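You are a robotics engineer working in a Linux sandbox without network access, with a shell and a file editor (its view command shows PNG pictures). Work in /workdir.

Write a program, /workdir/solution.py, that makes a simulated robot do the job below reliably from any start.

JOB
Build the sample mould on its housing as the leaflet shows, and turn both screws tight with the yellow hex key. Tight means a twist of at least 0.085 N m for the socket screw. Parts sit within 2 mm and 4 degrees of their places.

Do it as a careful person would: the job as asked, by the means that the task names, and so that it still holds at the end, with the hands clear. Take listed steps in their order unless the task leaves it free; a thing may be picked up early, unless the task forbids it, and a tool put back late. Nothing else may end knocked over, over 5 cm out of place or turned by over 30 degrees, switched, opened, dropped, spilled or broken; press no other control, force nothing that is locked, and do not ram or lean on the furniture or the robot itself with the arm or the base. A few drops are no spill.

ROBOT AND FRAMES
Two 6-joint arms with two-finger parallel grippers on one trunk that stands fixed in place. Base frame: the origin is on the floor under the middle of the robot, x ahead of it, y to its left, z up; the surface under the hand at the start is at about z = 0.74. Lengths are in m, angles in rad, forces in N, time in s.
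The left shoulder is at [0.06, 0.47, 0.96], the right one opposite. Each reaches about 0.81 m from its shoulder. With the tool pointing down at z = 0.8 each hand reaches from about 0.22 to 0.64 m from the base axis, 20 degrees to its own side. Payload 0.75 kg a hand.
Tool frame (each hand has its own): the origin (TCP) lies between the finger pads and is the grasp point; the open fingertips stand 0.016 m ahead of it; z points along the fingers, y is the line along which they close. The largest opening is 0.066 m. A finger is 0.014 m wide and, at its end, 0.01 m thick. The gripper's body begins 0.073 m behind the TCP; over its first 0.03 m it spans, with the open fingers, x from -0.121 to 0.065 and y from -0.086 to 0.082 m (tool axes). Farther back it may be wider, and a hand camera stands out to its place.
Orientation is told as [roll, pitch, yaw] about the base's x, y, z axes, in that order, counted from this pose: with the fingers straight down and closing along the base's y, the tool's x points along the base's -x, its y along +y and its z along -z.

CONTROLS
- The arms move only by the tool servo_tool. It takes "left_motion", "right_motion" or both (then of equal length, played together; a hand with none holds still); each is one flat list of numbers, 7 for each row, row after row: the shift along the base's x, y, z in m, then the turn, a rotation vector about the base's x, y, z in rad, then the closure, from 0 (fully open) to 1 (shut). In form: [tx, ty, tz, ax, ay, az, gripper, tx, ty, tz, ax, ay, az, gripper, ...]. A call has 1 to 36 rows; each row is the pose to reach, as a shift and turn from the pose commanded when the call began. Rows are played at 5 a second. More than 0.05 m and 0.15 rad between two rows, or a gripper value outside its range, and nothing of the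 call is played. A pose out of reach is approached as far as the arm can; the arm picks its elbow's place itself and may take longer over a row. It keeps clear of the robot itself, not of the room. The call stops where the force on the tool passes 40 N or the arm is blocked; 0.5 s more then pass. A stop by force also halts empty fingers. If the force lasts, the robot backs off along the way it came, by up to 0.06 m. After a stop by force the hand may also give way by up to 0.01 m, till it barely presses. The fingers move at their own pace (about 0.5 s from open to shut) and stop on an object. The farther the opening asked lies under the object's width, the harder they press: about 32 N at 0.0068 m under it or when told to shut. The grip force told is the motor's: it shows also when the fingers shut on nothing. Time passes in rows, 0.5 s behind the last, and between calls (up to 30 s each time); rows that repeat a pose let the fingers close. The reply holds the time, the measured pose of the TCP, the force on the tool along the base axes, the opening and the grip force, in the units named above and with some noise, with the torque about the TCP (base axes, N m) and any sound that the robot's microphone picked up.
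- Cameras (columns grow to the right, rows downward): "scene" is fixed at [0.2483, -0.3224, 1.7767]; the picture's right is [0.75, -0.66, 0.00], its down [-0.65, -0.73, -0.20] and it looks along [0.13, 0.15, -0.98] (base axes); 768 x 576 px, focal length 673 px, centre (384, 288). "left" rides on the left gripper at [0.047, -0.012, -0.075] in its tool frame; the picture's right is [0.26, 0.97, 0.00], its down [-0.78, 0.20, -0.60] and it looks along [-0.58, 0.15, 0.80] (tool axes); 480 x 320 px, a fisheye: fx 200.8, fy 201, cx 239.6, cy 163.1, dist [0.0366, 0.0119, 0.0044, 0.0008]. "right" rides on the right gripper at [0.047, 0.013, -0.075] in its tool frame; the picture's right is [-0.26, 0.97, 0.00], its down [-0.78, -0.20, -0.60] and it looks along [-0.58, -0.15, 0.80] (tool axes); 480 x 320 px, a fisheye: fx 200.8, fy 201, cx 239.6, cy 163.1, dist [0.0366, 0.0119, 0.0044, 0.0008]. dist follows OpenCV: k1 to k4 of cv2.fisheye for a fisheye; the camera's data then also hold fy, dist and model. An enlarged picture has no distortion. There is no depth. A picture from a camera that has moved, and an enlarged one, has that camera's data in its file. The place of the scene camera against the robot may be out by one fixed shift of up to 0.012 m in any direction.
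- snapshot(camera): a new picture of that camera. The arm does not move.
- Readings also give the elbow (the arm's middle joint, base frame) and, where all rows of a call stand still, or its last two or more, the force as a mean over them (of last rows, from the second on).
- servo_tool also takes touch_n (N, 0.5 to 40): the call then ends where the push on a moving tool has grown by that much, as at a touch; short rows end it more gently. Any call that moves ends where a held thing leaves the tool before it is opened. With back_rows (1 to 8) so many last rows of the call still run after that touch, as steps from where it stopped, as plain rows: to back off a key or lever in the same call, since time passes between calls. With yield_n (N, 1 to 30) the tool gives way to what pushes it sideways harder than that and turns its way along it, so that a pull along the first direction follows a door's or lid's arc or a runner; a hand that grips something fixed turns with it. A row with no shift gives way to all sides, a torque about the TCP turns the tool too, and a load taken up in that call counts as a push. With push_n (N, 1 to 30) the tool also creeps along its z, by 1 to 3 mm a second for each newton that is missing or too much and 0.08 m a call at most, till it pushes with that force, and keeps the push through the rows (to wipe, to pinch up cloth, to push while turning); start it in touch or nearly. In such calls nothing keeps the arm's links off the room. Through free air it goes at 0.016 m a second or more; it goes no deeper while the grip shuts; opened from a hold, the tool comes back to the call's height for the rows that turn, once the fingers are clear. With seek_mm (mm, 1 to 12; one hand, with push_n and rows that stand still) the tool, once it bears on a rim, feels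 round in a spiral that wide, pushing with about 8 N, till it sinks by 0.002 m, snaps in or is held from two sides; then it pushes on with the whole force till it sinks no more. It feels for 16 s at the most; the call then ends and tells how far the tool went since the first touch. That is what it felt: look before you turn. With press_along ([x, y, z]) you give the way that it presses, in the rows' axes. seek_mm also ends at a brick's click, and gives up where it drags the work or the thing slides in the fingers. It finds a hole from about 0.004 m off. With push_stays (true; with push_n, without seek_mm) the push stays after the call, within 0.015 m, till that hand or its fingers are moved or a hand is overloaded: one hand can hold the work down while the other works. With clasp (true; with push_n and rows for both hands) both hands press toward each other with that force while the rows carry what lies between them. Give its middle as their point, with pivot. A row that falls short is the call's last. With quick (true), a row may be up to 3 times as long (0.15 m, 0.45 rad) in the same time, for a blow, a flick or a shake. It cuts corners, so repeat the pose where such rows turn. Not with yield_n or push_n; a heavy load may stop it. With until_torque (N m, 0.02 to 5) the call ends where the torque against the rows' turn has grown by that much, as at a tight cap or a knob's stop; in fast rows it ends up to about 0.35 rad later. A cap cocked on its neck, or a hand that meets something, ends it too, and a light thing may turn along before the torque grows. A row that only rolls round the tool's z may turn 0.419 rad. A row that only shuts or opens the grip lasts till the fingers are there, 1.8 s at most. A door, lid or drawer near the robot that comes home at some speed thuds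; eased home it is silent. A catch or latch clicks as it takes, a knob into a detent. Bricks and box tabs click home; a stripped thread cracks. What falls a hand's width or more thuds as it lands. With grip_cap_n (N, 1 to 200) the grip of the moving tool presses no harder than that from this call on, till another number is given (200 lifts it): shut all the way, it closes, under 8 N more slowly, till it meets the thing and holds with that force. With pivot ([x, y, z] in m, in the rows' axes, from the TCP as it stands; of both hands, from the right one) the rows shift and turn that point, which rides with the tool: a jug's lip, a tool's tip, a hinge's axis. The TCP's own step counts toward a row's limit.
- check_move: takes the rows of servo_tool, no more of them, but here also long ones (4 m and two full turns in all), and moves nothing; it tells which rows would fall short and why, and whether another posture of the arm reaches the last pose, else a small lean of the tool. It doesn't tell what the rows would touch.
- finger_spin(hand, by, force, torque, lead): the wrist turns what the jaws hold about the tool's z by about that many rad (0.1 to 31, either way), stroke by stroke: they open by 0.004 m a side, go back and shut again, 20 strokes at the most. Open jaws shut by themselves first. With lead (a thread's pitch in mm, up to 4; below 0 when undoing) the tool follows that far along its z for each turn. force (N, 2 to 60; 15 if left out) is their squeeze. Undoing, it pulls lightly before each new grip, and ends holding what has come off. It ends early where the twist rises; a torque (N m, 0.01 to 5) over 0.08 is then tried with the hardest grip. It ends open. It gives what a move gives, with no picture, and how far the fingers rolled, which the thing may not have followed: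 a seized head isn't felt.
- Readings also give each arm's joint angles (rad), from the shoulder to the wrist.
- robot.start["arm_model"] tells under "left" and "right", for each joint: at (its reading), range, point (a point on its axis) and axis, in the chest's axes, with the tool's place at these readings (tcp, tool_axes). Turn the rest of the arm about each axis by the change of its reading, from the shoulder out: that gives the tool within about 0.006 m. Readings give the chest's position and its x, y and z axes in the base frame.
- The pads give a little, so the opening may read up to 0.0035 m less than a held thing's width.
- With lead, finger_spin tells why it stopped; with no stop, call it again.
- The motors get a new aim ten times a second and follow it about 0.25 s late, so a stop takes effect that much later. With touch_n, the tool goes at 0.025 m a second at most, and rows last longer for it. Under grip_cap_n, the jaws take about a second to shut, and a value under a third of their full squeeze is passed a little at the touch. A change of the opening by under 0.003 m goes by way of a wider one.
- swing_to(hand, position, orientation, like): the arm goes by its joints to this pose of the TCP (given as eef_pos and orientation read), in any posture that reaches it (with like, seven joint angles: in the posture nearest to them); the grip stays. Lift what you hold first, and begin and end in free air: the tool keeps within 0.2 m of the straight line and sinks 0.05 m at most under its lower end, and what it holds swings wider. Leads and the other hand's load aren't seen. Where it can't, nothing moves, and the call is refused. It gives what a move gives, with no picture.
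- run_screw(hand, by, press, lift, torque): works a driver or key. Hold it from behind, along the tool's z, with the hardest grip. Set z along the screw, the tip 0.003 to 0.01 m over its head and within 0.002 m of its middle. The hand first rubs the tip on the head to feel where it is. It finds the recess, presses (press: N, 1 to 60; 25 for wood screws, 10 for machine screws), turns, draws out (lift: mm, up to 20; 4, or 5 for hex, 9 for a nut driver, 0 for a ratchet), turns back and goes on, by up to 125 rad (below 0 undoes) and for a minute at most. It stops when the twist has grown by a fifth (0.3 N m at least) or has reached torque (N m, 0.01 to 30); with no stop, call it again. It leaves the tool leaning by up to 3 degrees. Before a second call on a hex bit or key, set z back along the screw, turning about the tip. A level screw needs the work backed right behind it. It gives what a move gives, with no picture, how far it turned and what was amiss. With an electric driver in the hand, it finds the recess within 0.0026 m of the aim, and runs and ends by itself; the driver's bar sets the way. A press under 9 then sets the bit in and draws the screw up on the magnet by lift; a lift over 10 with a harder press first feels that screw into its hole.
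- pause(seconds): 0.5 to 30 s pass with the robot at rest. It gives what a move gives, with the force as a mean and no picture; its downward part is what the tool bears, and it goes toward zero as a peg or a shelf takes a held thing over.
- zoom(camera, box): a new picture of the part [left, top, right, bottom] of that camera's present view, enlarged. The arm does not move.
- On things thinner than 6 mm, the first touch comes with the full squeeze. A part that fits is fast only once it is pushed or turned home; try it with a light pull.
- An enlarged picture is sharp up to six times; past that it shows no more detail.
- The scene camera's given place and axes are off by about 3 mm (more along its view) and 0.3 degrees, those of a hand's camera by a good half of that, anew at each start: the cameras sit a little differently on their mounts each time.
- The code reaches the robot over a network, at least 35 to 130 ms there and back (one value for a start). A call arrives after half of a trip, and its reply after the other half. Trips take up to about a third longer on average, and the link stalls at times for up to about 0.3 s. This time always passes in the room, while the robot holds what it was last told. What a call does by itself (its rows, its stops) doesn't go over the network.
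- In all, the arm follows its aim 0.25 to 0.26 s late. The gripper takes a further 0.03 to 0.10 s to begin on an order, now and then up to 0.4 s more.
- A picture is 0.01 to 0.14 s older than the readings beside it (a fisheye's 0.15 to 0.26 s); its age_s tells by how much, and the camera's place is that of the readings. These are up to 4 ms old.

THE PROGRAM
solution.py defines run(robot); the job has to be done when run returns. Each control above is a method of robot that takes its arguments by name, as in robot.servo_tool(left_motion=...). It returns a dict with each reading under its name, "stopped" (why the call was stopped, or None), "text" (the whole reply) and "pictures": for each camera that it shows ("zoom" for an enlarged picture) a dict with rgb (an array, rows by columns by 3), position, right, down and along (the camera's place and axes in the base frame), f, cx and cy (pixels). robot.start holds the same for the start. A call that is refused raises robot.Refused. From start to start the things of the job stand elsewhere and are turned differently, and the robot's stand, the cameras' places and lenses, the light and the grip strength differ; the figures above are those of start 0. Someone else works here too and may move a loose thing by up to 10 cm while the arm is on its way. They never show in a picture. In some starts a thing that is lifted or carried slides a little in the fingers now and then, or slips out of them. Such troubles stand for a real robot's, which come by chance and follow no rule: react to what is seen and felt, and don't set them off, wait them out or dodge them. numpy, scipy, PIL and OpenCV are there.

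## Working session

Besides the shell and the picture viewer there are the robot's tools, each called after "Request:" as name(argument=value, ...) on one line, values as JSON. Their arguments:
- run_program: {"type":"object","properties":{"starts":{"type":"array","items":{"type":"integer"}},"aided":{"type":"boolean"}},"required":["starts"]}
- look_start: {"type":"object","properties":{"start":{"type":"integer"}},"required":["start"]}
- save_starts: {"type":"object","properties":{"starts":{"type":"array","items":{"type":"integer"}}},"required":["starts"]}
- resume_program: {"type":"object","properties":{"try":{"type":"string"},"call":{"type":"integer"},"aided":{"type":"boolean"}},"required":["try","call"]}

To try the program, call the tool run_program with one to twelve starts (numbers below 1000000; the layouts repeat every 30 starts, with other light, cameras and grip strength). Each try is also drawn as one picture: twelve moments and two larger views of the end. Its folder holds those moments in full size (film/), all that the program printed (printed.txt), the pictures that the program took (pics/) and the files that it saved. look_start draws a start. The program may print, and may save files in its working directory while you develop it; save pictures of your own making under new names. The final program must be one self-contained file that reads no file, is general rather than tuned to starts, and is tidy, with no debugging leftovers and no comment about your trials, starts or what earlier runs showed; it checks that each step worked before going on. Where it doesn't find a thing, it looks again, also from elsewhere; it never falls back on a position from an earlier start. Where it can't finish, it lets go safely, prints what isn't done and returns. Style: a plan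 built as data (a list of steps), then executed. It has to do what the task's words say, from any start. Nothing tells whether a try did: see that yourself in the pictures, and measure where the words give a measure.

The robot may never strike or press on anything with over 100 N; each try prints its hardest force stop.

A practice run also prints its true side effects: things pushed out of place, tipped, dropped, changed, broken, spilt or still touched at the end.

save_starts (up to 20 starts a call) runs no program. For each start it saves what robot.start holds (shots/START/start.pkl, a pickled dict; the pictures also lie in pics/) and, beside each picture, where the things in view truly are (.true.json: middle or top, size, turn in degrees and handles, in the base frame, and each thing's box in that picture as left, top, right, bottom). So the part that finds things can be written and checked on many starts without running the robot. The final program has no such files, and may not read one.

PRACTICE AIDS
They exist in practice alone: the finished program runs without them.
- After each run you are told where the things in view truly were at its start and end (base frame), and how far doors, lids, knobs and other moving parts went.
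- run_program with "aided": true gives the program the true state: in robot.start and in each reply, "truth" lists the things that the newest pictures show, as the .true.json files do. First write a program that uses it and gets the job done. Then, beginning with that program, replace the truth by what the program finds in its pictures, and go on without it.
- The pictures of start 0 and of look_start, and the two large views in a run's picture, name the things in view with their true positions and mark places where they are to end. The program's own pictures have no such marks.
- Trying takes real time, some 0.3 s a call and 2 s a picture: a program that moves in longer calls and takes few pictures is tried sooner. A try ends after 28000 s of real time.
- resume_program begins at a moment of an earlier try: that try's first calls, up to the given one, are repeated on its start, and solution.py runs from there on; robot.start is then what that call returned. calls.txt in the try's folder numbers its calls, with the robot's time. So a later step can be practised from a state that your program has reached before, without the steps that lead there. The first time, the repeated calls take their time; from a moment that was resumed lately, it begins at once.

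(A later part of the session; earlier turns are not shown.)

Request:
run_program(starts=[31,35,36,37,38,39,41,47])

```text
start 31: the program ran to its end; ended at 931 s after 443 calls; force stops 0; side effects: none; picture: runs/029_start31/film.png
truly, at the start (base frame, m): ejector plate middle [0.346, 0.322, 0.745], turned -133.0 degrees; retainer plate middle [0.429, 0.164, 0.745], turned -141.0 degrees; core plate middle [0.595, 0.176, 0.75], turned 119.0 degrees; core insert middle [0.382, -0.122, 0.748], turned -49.0 degrees; cavity plate middle [0.42, -0.335, 0.75], turned 124.0 degrees; sprue bush middle [0.47, 0.063, 0.753], turned -29.0 degrees; ejector pin middle [0.33, 0.105, 0.78], turned -90.0 degrees; return spring middle [0.286, 0.036, 0.754], turned 99.0 degrees; ejector pin middle [0.33, 0.068, 0.78], turned -90.0 degrees; return spring middle [0.395, 0.072, 0.754], turned 45.0 degrees; socket screw middle [0.497, -0.236, 0.75], turned -119.0 degrees; socket screw middle [0.26, -0.254, 0.75], turned -127.0 degrees
truly, at the end (base frame, m): ejector plate middle [0.333, -0.118, 0.754], turned -103.0 degrees; retainer plate middle [0.429, 0.164, 0.745], turned -141.0 degrees; core plate middle [0.595, 0.176, 0.75], turned 119.0 degrees; core insert middle [0.382, -0.122, 0.748], turned -49.0 degrees; cavity plate middle [0.42, -0.335, 0.75], turned 124.0 degrees; sprue bush middle [0.47, 0.063, 0.753], turned -29.0 degrees; ejector pin middle [0.33, 0.105, 0.78], turned -90.0 degrees; return spring middle [0.286, 0.036, 0.754], turned 99.0 degrees; ejector pin middle [0.33, 0.068, 0.78], turned -90.0 degrees; return spring middle [0.395, 0.072, 0.754], turned 45.0 degrees; socket screw middle [0.497, -0.236, 0.75], turned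 -119.0 degrees; socket screw middle [0.26, -0.254, 0.75], turned -127.0 degrees; t-handle hex key middle [0.42, -0.48, 0.796], turned -90.0 degrees
Trouble at "mount the ejector plate": the ejector plate has left the left hand
Trouble at "mount the ejector plate": not to be seen: ejector plate
Trouble at "mount the ejector plate": not to be seen: ejector plate
Trouble at "mount the ejector plate": not to be seen: ejector plate
Trouble at "mount the ejector plate": not to be seen: ejector plate
Not done: mount the ejector plate; stand the first ejector pin; stand the second ejector pin; mount the retain
calls 443 time 931 cpu 254

start 35: the program did not end by itself; ended at 13 s after 19 calls; force stops 0; side effects: none; picture: runs/029_start35/film.png
truly, at the start (base frame, m): ejector plate middle [0.33, 0.328, 0.745], turned -22.0 degrees; retainer plate middle [0.316, 0.207, 0.745], turned -132.0 degrees; core plate middle [0.526, 0.165, 0.75], turned -7.0 degrees; core insert middle [0.261, -0.11, 0.748], turned 145.0 degrees; cavity plate middle [0.374, -0.159, 0.75], turned -87.0 degrees; sprue bush middle [0.603, -0.186, 0.753], turned -168.0 degrees; ejector pin middle [0.33, 0.105, 0.78], turned -90.0 degrees; return spring middle [0.493, -0.216, 0.754], turned 160.0 degrees; ejector pin middle [0.33, 0.068, 0.78], turned -90.0 degrees; return spring middle [0.255, -0.177, 0.754], turned 146.0 degrees; socket screw middle [0.316, -0.109, 0.75], turned -154.0 degrees; socket screw middle [0.459, -0.324, 0.75], turned 80.0 degrees; t-handle hex key middle [0.42, -0.48, 0.796], turned -90.0 degrees
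truly, at the end (base frame, m): ejector plate middle [0.33, 0.328, 0.745], turned -22.0 degrees; retainer plate middle [0.316, 0.207, 0.745], turned -132.0 degrees; core plate middle [0.526, 0.165, 0.75], turned -7.0 degrees; core insert middle [0.261, -0.11, 0.748], turned 145.0 degrees; cavity plate middle [0.374, -0.159, 0.75], turned -87.0 degrees; sprue bush middle [0.603, -0.186, 0.753], turned -168.0 degrees; ejector pin middle [0.33, 0.105, 0.78], turned -90.0 degrees; return spring middle [0.493, -0.216, 0.754], turned 160.0 degrees; ejector pin middle [0.33, 0.068, 0.78], turned -90.0 degrees; return spring middle [0.255, -0.177, 0.754], turned 146.0 degrees; socket screw middle [0.316, -0.109, 0.75], turned -154.0 degrees; socket screw middle [0.459, -0.324, 0.75], turned 80.0 degrees; t-handle hex key middle [0.42, -0.48, 0.796], turned -90.0 degrees

start 36: the program ran to its end; ended at 973 s after 444 calls; force stops 0; side effects: none; picture: runs/029_start36/film.png
truly, at the start (base frame, m): ejector plate middle [0.573, 0.119, 0.745], turned -17.0 degrees; retainer plate middle [0.463, 0.258, 0.745], turned -24.0 degrees; core plate middle [0.657, 0.297, 0.75], turned 176.0 degrees; core insert middle [0.521, -0.325, 0.748], turned -14.0 degrees; cavity plate middle [0.394, -0.578, 0.75], turned 7.0 degrees; sprue bush middle [0.39, -0.14, 0.753], turned 97.0 degrees; ejector pin middle [0.38, 0.105, 0.78], turned -90.0 degrees; return spring middle [0.41, 0.091, 0.754], turned -8.0 degrees; ejector pin middle [0.38, 0.068, 0.78], turned -90.0 degrees; return spring middle [0.517, 0.209, 0.754], turned -143.0 degrees; socket screw middle [0.609, -0.22, 0.75], turned 97.0 degrees; socket screw middle [0.504, -0.347, 0.75],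 turned -53.0 degrees; t-handle hex key middle [0.47, -0.48, 0.796], turned -90.0 degrees
truly, at the end (base frame, m): ejector plate middle [0.472, -0.127, 0.755], turned 135.0 degrees; retainer plate middle [0.463, 0.258, 0.745], turned -24.0 degrees; core plate middle [0.657, 0.297, 0.75], turned 176.0 degrees; core insert middle [0.521, -0.325, 0.748], turned -14.0 degrees; cavity plate middle [0.394, -0.578, 0.75], turned 7.0 degrees; sprue bush middle [0.39, -0.14, 0.753], turned 97.0 degrees; ejector pin middle [0.38, 0.105, 0.78], turned -90.0 degrees; return spring middle [0.41, 0.091, 0.754], turned -8.0 degrees; ejector pin middle [0.38, 0.068, 0.78], turned -90.0 degrees; return spring middle [0.517, 0.209, 0.754], turned -143.0 degrees; socket screw middle [0.609, -0.22, 0.75], turned 97.0 degrees; socket screw middle [0.504, -0.347, 0.75], turned -53.0 degrees
Trouble at "mount the ejector plate": the ejector plate has left the left hand
Trouble at "mount the ejector plate": not to be seen: ejector plate
Trouble at "mount the ejector plate": not to be seen: ejector plate
Trouble at "mount the ejector plate": not to be seen: ejector plate
Trouble at "mount the ejector plate": not to be seen: ejector plate
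Not done: mount the ejector plate; stand the first ejector pin; stand the second ejector pin; mount the retain
calls 444 time 973 cpu 222

start 37: the program ran to its end; ended at 1417 s after 1040 calls; force stops 0; side effects: none; picture: runs/029_start37/film.png
truly, at the start (base frame, m): ejector plate middle [0.381, 0.148, 0.745], turned 171.0 degrees; retainer plate middle [0.538, 0.056, 0.745], turned 8.0 degrees; core plate middle [0.459, -0.06, 0.75], turned 175.0 degrees; core insert middle [0.526, -0.421, 0.748], turned -114.0 degrees; cavity plate middle [0.519, -0.548, 0.75], turned 149.0 degrees; sprue bush middle [0.272, -0.633, 0.753], turned -67.0 degrees; ejector pin middle [0.33, -0.045, 0.78], turned -90.0 degrees; return spring middle [0.435, -0.402, 0.754], turned 164.0 degrees; ejector pin middle [0.33, -0.082, 0.78], turned -90.0 degrees; return spring middle [0.289, -0.194, 0.754], turned 110.0 degrees; socket screw middle [0.379, -0.431, 0.75], turned 111.0 degrees; t-handle hex key middle [0.42, -0.63, 0.796], turned -90.0 degrees
truly, at the end (base frame, m): ejector plate middle [0.5, -0.25, 0.761], turned 90.0 degrees; retainer plate middle [0.5, -0.25, 0.771], turned -90.0 degrees; core plate middle [0.5, -0.25, 0.816], turned -90.0 degrees; core insert middle [0.5, -0.25, 0.826], turned -90.0 degrees; cavity plate middle [0.5, -0.25, 0.836], turned 90.0 degrees; sprue bush middle [0.501, -0.248, 0.859], turned -89.0 degrees; ejector pin middle [0.5, -0.237, 0.796], turned 29.0 degrees; return spring middle [0.501, -0.288, 0.79], turned 74.0 degrees; ejector pin middle [0.5, -0.263, 0.796], turned 45.0 degrees; return spring middle [0.5, -0.212, 0.79], turned 36.0 degrees; socket screw middle [0.271, -0.302, 0.75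], turned -173.0 degrees; socket screw middle [0.513, -0.651, 0.75], turned -168.0 degrees; t-handle hex key middle [0.42, -0.63, 0.796], turned -90.0 degrees
Trouble at "set the sprue bush in": the bush is not where it was
Trouble at "set the sprue bush in": the bush is not seen where it should be
Trouble at "set the sprue bush in": no grip leads the bush to its place
Trouble at "set the sprue bush in": no grip leads the bush to its place
Trouble at "set the sprue bush in": no grip leads the bush to its place
Not done: set the sprue bush in; set the first screw in; set the second screw in; tighten the first screw; tig
calls 1040 time 1415 cpu 384

start 38: the program ran to its end; ended at 3852 s after 3835 calls; force stops 0; side effects: none; picture: runs/029_start38/film.png
truly, at the start (base frame, m): ejector plate middle [0.438, -0.043, 0.745], turned -29.0 degrees; retainer plate middle [0.366, 0.097, 0.745], turned 63.0 degrees; core plate middle [0.542, 0.052, 0.75], turned 89.0 degrees; core insert middle [0.558, -0.238, 0.748], turned -118.0 degrees; cavity plate middle [0.295, -0.311, 0.75], turned -3.0 degrees; sprue bush middle [0.392, -0.407, 0.753], turned 10.0 degrees; ejector pin middle [0.28, 0.005, 0.78], turned -90.0 degrees; return spring middle [0.406, 0.231, 0.754], turned 150.0 degrees; ejector pin middle [0.28, -0.032, 0.78], turned -90.0 degrees; return spring middle [0.367, -0.042, 0.75], turned 102.0 degrees; socket screw middle [0.528, -0.535, 0.75], turned -107.0 degrees; t-handle hex key middle [0.37, -0.58, 0.796], turned -90.0 degrees; leaflet middle [0.714, -0.333, 0.873], turned -95.0 degrees
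truly, at the end (base frame, m): ejector plate middle [0.45, -0.2, 0.761], turned 90.0 degrees; retainer plate middle [0.45, -0.2, 0.771], turned -90.0 degrees; core plate middle [0.45, -0.2, 0.816], turned 90.0 degrees; cavity plate middle [0.45, -0.2, 0.836], turned -90.0 degrees; sprue bush middle [0.45, -0.2, 0.848], turned 90.0 degrees; ejector pin middle [0.45, -0.187, 0.796], turned -105.0 degrees; return spring middle [0.45, -0.162, 0.79], turned -84.0 degrees; ejector pin middle [0.45, -0.213, 0.796], turned 46.0 degrees; return spring middle [0.449, -0.238, 0.79], turned 16.0 degrees; socket screw middle [0.45, -0.218, 0.855], turned -161.0 degrees; socket screw middle [0.45, -0.182, 0.855], turned 15.0 degrees; t-handle hex key middle [0.369, -0.58, 0.796], turned -89.0 degrees
Trouble at "mount the retainer plate": the retainer plate has left the right hand
Trouble at "tighten the first screw": the key has slid in the fingers
Trouble at "tighten the first screw": the screw does not get tight
Trouble at "tighten the first screw": the screw does not get tight
Trouble at "tighten the first screw": the screw does not get tight
Trouble at "tighten the first screw": the screw does not get tight
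Not done: tighten the first screw; tighten the second screw; put the key back; take the hands away
calls 3835 time 3852 cpu 472

start 39: the program ran to its end; ended at 2142 s after 1571 calls; force stops 0; side effects: none; picture: runs/029_start39/film.png
truly, at the start (base frame, m): ejector plate middle [0.26, 0.152, 0.745], turned 140.0 degrees; retainer plate middle [0.385, 0.149, 0.745], turned -178.0 degrees; core plate middle [0.509, -0.009, 0.75], turned 18.0 degrees; core insert middle [0.55, -0.222, 0.748], turned -148.0 degrees; cavity plate middle [0.518, -0.413, 0.75], turned 50.0 degrees; sprue bush middle [0.311, -0.279, 0.753], turned -14.0 degrees; ejector pin middle [0.28, 0.005, 0.78], turned -90.0 degrees; return spring middle [0.331, 0.183, 0.754], turned 50.0 degrees; ejector pin middle [0.28, -0.032, 0.78], turned -90.0 degrees; return spring middle [0.396, -0.304, 0.754], turned -164.0 degrees; socket screw middle [0.228, -0.401, 0.75], turned -76.0 degrees; socket screw middle [0.316, -0.443, 0.75], turned -17.0 degrees; t-handle hex key middle [0.37, -0.58, 0.796], turned -90.0 degrees; leaflet middle [0.72, -0.093, 0.873], turned -94.0 degrees
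truly, at the end (base frame, m): ejector plate middle [0.45, -0.2, 0.761], turned 90.0 degrees; retainer plate middle [0.45, -0.2, 0.771], turned 90.0 degrees; core plate middle [0.45, -0.2, 0.816], turned 90.0 degrees; cavity plate middle [0.45, -0.2, 0.836], turned -90.0 degrees; sprue bush middle [0.45, -0.2, 0.848], turned 89.0 degrees; ejector pin middle [0.45, -0.187, 0.796], turned -34.0 degrees; return spring middle [0.45, -0.161, 0.79], turned 66.0 degrees; ejector pin middle [0.45, -0.213, 0.796], turned 47.0 degrees; return spring middle [0.45, -0.238, 0.79], turned 76.0 degrees; socket screw middle [0.45, -0.182, 0.855], turned 41.0 degrees; socket screw middle [0.45, -0.218, 0.855], turned -110.0 degrees; t-handle hex key middle [0.313, -0.689, 0.748], turned 82.0 degrees
Trouble at "mount the ejector plate": the ejector plate has left the right hand
Trouble at "mount the retainer plate": the retainer plate has left the right hand
Trouble at "tighten the first screw": the key is not seen where it should be
Trouble at "tighten the first screw": not to be seen: key
Trouble at "tighten the first screw": not to be seen: key
Trouble at "tighten the first screw": not to be seen: key
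Trouble at "tighten the first screw": not to be seen: key
Not done: tighten the first screw; tighten the second screw; put the key back; take the hands away
calls 1571 time 2142 cpu 468

start 41: the program ran to its end; ended at 2482 s after 2229 calls; force stops 0; side effects: none; picture: runs/029_start41/film.png
truly, at the start (base frame, m): ejector plate middle [0.435, 0.275, 0.745], turned 180.0 degrees; retainer plate middle [0.673, 0.263, 0.745], turned -90.0 degrees; core plate middle [0.599, 0.148, 0.75], turned -172.0 degrees; core insert middle [0.352, -0.102, 0.748], turned -45.0 degrees; cavity plate middle [0.416, -0.211, 0.75], turned -155.0 degrees; sprue bush middle [0.566, -0.396, 0.753], turned 79.0 degrees; ejector pin middle [0.38, 0.105, 0.78], turned -90.0 degrees; return spring middle [0.478, -0.124, 0.754], turned 94.0 degrees; ejector pin middle [0.38, 0.068, 0.78], turned -90.0 degrees; return spring middle [0.429, -0.082, 0.754], turned 142.0 degrees; socket screw middle [0.609, -0.397, 0.75], turned 73.0 degrees; socket screw middle [0.441, -0.526, 0.75], turned 50.0 degrees
truly, at the end (base frame, m): ejector plate middle [0.55, -0.1, 0.761], turned -90.0 degrees; retainer plate middle [0.55, -0.1, 0.771], turned -90.0 degrees; core plate middle [0.55, -0.1, 0.816], turned 90.0 degrees; core insert middle [0.55, -0.1, 0.826], turned -90.0 degrees; cavity plate middle [0.541, -0.098, 0.847], turned -101.0 degrees; sprue bush middle [0.539, -0.097, 0.859], turned 78.0 degrees; ejector pin middle [0.55, -0.087, 0.796], turned -122.0 degrees; return spring middle [0.55, -0.062, 0.79], turned -163.0 degrees; ejector pin middle [0.55, -0.113, 0.796], turned 166.0 degrees; return spring middle [0.551, -0.138, 0.79], turned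 131.0 degrees; socket screw middle [0.542, -0.078, 0.864], turned 80.0 degrees; socket screw middle [0.535, -0.114, 0.862], turned 127.0 degrees
Trouble at "mount the core plate": the core plate has left the right hand
Trouble at "tighten the first screw": the key has slid in the fingers
Trouble at "tighten the first screw": the key does not come out of the screw
Trouble at "tighten the first screw": the key is not seen where it should be
Trouble at "tighten the first screw": the key is not seen where it should be
Trouble at "tighten the first screw": the key is not seen where it should be
Not done: tighten the first screw; tighten the second screw; put the key back; take the hands away
calls 2229 time 2482 cpu 335

start 47: the program did not end by itself; ended at 13 s after 19 calls; force stops 0; side effects: none; picture: runs/029_start47/film.png
truly, at the start (base frame, m): ejector plate middle [0.422, 0.11, 0.745], turned 165.0 degrees; retainer plate middle [0.541, 0.117, 0.745], turned 100.0 degrees; core plate middle [0.449, -0.113, 0.75], turned -86.0 degrees; core insert middle [0.544, -0.497, 0.748], turned 130.0 degrees; cavity plate middle [0.648, -0.344, 0.75], turned 44.0 degrees; sprue bush middle [0.318, -0.423, 0.753], turned -131.0 degrees; ejector pin middle [0.38, 0.005, 0.78], turned -90.0 degrees; return spring middle [0.567, -0.013, 0.754], turned -51.0 degrees; ejector pin middle [0.38, -0.032, 0.78], turned -90.0 degrees; return spring middle [0.372, 0.218, 0.754], turned 101.0 degrees; socket screw middle [0.391, -0.462, 0.75], turned -22.0 degrees; socket screw middle [0.493, -0.366, 0.75], turned -17.0 degrees
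truly, at the end (base frame, m): ejector plate middle [0.422, 0.11, 0.745], turned 165.0 degrees; retainer plate middle [0.541, 0.117, 0.745], turned 100.0 degrees; core plate middle [0.449, -0.113, 0.75], turned -86.0 degrees; core insert middle [0.544, -0.497, 0.748], turned 130.0 degrees; cavity plate middle [0.648, -0.344, 0.75], turned 44.0 degrees; sprue bush middle [0.318, -0.423, 0.753], turned -131.0 degrees; ejector pin middle [0.38, 0.005, 0.78], turned -90.0 degrees; return spring middle [0.567, -0.013, 0.754], turned -51.0 degrees; ejector pin middle [0.38, -0.032, 0.78], turned -90.0 degrees; return spring middle [0.372, 0.218, 0.754], turned 101.0 degrees; socket screw middle [0.391, -0.462, 0.75], turned -22.0 degrees; socket screw middle [0.493, -0.366, 0.75], turned -17.0 degrees; t-handle hex key middle [0.47, -0.58, 0.796], turned -90.0 degrees
```

```bash
cd /workdir; free -m; tail -3 runs/029_start35/printed.txt runs/029_start47/printed.txt; tail -2 runs/029_start35/log.txt runs/029_start47/log.txt | cut -c1-150; cat /sys/fs/cgroup/memory.max /sys/fs/cgroup/memory.peak /sys/fs/cgroup/memory.events 2>/dev/null; for s in 31 36 38 39 41; do echo == $s; grep -B6 'has left' runs/029_start$s/log.txt | sed -e 's/  */ /g' | grep -v 'seek\|CHECK' | cut -c1-210; done
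```

```text
               total        used        free      shared  buff/cache   available
Mem:            3987         353        2983          13         878        3633
Swap:              0           0           0
== 31
[71 156s] fit ['0071_l'] Q=0.93 cpu=0.2 ejector:0.93/495 | 
[76 161s] grip left 41.0 -> 49.2 [ 0.29 -0.51 0.19 -0.04 0.04 0.23]
[81 164s] fit ['0081_l'] Q=0.93 cpu=0.2 ejector:0.93/465 | 
[81 164s] fit ['0081_l'] Q=0.93 cpu=0.2 ejector:0.93/465 | 
[81 164s] fit ['0081_l'] Q=0.93 cpu=0.3 retaine:0.37/3 ejector:0.93/464 spring:0.46/5 | 
[82 170s] STOPPED servo_tool stopped in row 21 (left hand): the held thing left the tool; the commanded pose is now the measured one
[82 170s] PRINT Trouble at "mount the ejector plate": the ejector plate has left the left hand
== 36
[51 106s] fit ['0051_l'] Q=0.86 cpu=0.1 ejector:0.86/442 | left[0.9, -0.2, 0.1, 0.0, 0.1, 0.0]
[57 112s] grip left 41.0 -> 50.2 [ 0.55 -0.53 0.72 -0.16 -0.14 0.11]
[62 116s] fit ['0062_l'] Q=0.89 cpu=0.2 ejector:0.89/429 | ejector[0.1, -0.0, 0.6, -0.0, -0.1, -0.1]
[62 116s] fit ['0062_l'] Q=0.89 cpu=0.2 ejector:0.89/429 | ejector[0.1, -0.0, 0.6, -0.0, -0.1, -0.1]
[62 116s] fit ['0062_l'] Q=0.89 cpu=0.1 ejector:0.89/429 | ejector[0.1, -0.0, 0.6, -0.0, -0.1, -0.1]
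[65 132s] STOPPED servo_tool stopped in row 7 (left hand): the held thing left the tool; the commanded pose is now the measured one
[65 132s] PRINT Trouble at "mount the ejector plate": the ejector plate has left the left hand
== 38
[273 384s] fit ['0273_r'] Q=0.92 cpu=0.2 retaine:0.95/480 spring:0.60/58 | 
[279 390s] grip right 41.0 -> 49.7 [ 0.1 -0. 0.2 -0.03 -0.04 0.08]
[284 394s] fit ['0284_r'] Q=0.91 cpu=0.2 retaine:0.91/468 | 
[284 394s] fit ['0284_r'] Q=0.91 cpu=0.2 retaine:0.91/468 | 
[284 394s] fit ['0284_r'] Q=0.90 cpu=0.2 retaine:0.91/468 core pl:0.37/3 spring:0.73/74 | right[-0.1, 0.1, -0.6, -0.1, -0.2, 0.1]
[285 397s] STOPPED servo_tool stopped in row 12 (right hand): the held thing left the tool; the commanded pose is now the measured one
[285 397s] PRINT Trouble at "mount the retainer plate": the retainer plate has left the right hand
== 39
[101 181s] fit ['0101_r'] Q=0.89 cpu=0.2 pin rac:0.80/27 ejector:0.89/445 | 
[105 186s] grip right 41.0 -> 49.6 [ 0.69 0.3 -0.1 0.01 -0.11 0.04]
[110 189s] fit ['0110_r'] Q=0.87 cpu=0.2 ejector:0.87/435 | ejector[0.8, -0.1, -0.1, -0.0, 0.0, -0.0]
[110 189s] fit ['0110_r'] Q=0.87 cpu=0.2 ejector:0.87/435 | ejector[0.8, -0.1, -0.1, -0.0, 0.0, -0.0]
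[110 189s] fit ['0110_r'] Q=0.86 cpu=0.3 housing:0.50/15 pin rac:0.82/86 ejector:0.87/440 core pl:0.55/12 pin:0.58/15 | ejector[0.8, -0.1, -0.2, 0.0, -0.0, -0.0] right[0.1, 0.2, -0.6, 0.0, -0.3, -0.2]
[111 198s] STOPPED servo_tool stopped in row 34 (right hand): the held thing left the tool; the commanded pose is now the measured one
[111 198s] PRINT Trouble at "mount the ejector plate": the ejector plate has left the right hand
--
[319 482s] fit ['0319_r'] Q=0.94 cpu=0.2 retaine:0.94/506 core pl:0.57/8 | right[-0.4, -0.5, -0.3, 0.0, -0.0, -0.0]
[325 488s] grip right 41.0 -> 49.5 [-0.51 0.29 0.21 0.16 0.13 0.15]
[331 492s] fit ['0331_r'] Q=0.93 cpu=0.2 retaine:0.93/505 | 
[331 492s] fit ['0331_r'] Q=0.93 cpu=0.2 retaine:0.93/505 | 
[331 492s] fit ['0331_r'] Q=0.93 cpu=0.2 retaine:0.93/501 core pl:0.77/42 spring:0.73/23 | 
[332 495s] STOPPED servo_tool stopped in row 8 (right hand): the held thing left the tool; the commanded pose is now the measured one
[332 495s] PRINT Trouble at "mount the retainer plate": the retainer plate has left the right hand
== 41
[687 848s] lower 107.8 [-0.18 -0.13 0. 0.28 0.16 -0.02] [-2. -2.2 0.8] 0
[688 849s] lower 107.2 [-0.17 0.45 -0. 0.4 0.13 -0.06] [-9.2 -5.5 -0.7] 0
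[689 850s] lower 105.9 [ 0.18 0.37 -0. 0.42 -0.1 -0.15] [-14. -6.2 -0.6] 0
[690 851s] lower 104.2 [ 0.47 0.49 -0. 0.47 -0.06 -0.23] [-10.9 -5.8 0.4] 0
[691 852s] lower 101.8 [ 0.66 0.48 -0. 0.47 -0.21 -0.18] [-9.8 -3.9 -0.4] 0
[693 854s] STOPPED swing_to stopped (right hand): the held thing left the tool; the commanded pose is now the measured one
[693 854s] PRINT Trouble at "mount the core plate": the core plate has left the right handtail: option used in invalid context -- 3
tail: option used in invalid context -- 2
```

```bash
cd /workdir && ls && wc -l src/*.py && ls runs | tail -20 && cat mk.sh && free -m
```

```text
__pycache__
cam0.pkl
dev.py
e10.py
e11.py
e12.py
e13.py
e14.py
e15.py
e16.py
e17.py
e18.py
e19.py
e2.py
e3.py
e4.py
e5.py
e6.py
e7.py
e8.py
e9.py
ed.py
err0.pkl
err30.pkl
err60.pkl
g1.py
g10.py
g11.py
g12.py
g13.py
g14.py
g15.py
g16.py
g17.py
g18.py
g2.py
g3.py
g4.py
g5.py
g6.py
g7.py
g8.py
g9.py
hs.py
k0.py
k1.py
k2.py
kl.py
kl2.py
lg.py
map0.pkl
meas.py
mk.sh
mont.py
pics
rad.py
rect.py
runs
s1.py
s2.py
s3.py
s4.py
s5.py
shots
sim1.py
solution.py
src
src_old
start0
t1.py
t10.py
t11.py
t2.py
t3.py
t4.py
t5.py
t6.py
t7.py
t8.py
t9.py
tab.py
v
   155 src/a_kin.py
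   179 src/b_shape.py
   259 src/c_fit.py
   142 src/d_models.py
    37 src/d_things.py
    51 src/e_belief.py
   190 src/e_search.py
   231 src/f_arm.py
   243 src/g_cell.py
   125 src/g_survey.py
   196 src/h_grips.py
   264 src/j_handle.py
   219 src/k_build.py
   199 src/m_screws.py
    53 src/w_plan.py
   143 src/y_dev.py
  2686 total
027_start195
027_start226
027_start258
027_start30
027_start34
027_start67
027_start92
027_start98
028_start34
028_start63
028_start92
028_start98
029_start31
029_start35
029_start36
029_start37
029_start38
029_start39
029_start41
029_start47
#!/bin/bash
cd /workdir; cat src/[a-w]_*.py src/y_dev.py "$@" > solution.py; python3 -m py_compile solution.py && wc -l solution.py
               total        used        free      shared  buff/cache   available
Mem:            3987         354        3127          13         733        3632
Swap:              0           0           0
```

```bash
cd /workdir && for s in 35 47; do echo == $s; ls runs/029_start$s; tail -n 15 runs/029_start$s/printed.txt; done
```

```text
== 35
calls.txt
film
film.png
log.txt
ov
pics
printed.txt
solution.py
== 47
calls.txt
film
film.png
log.txt
ov
pics
printed.txt
solution.py
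```

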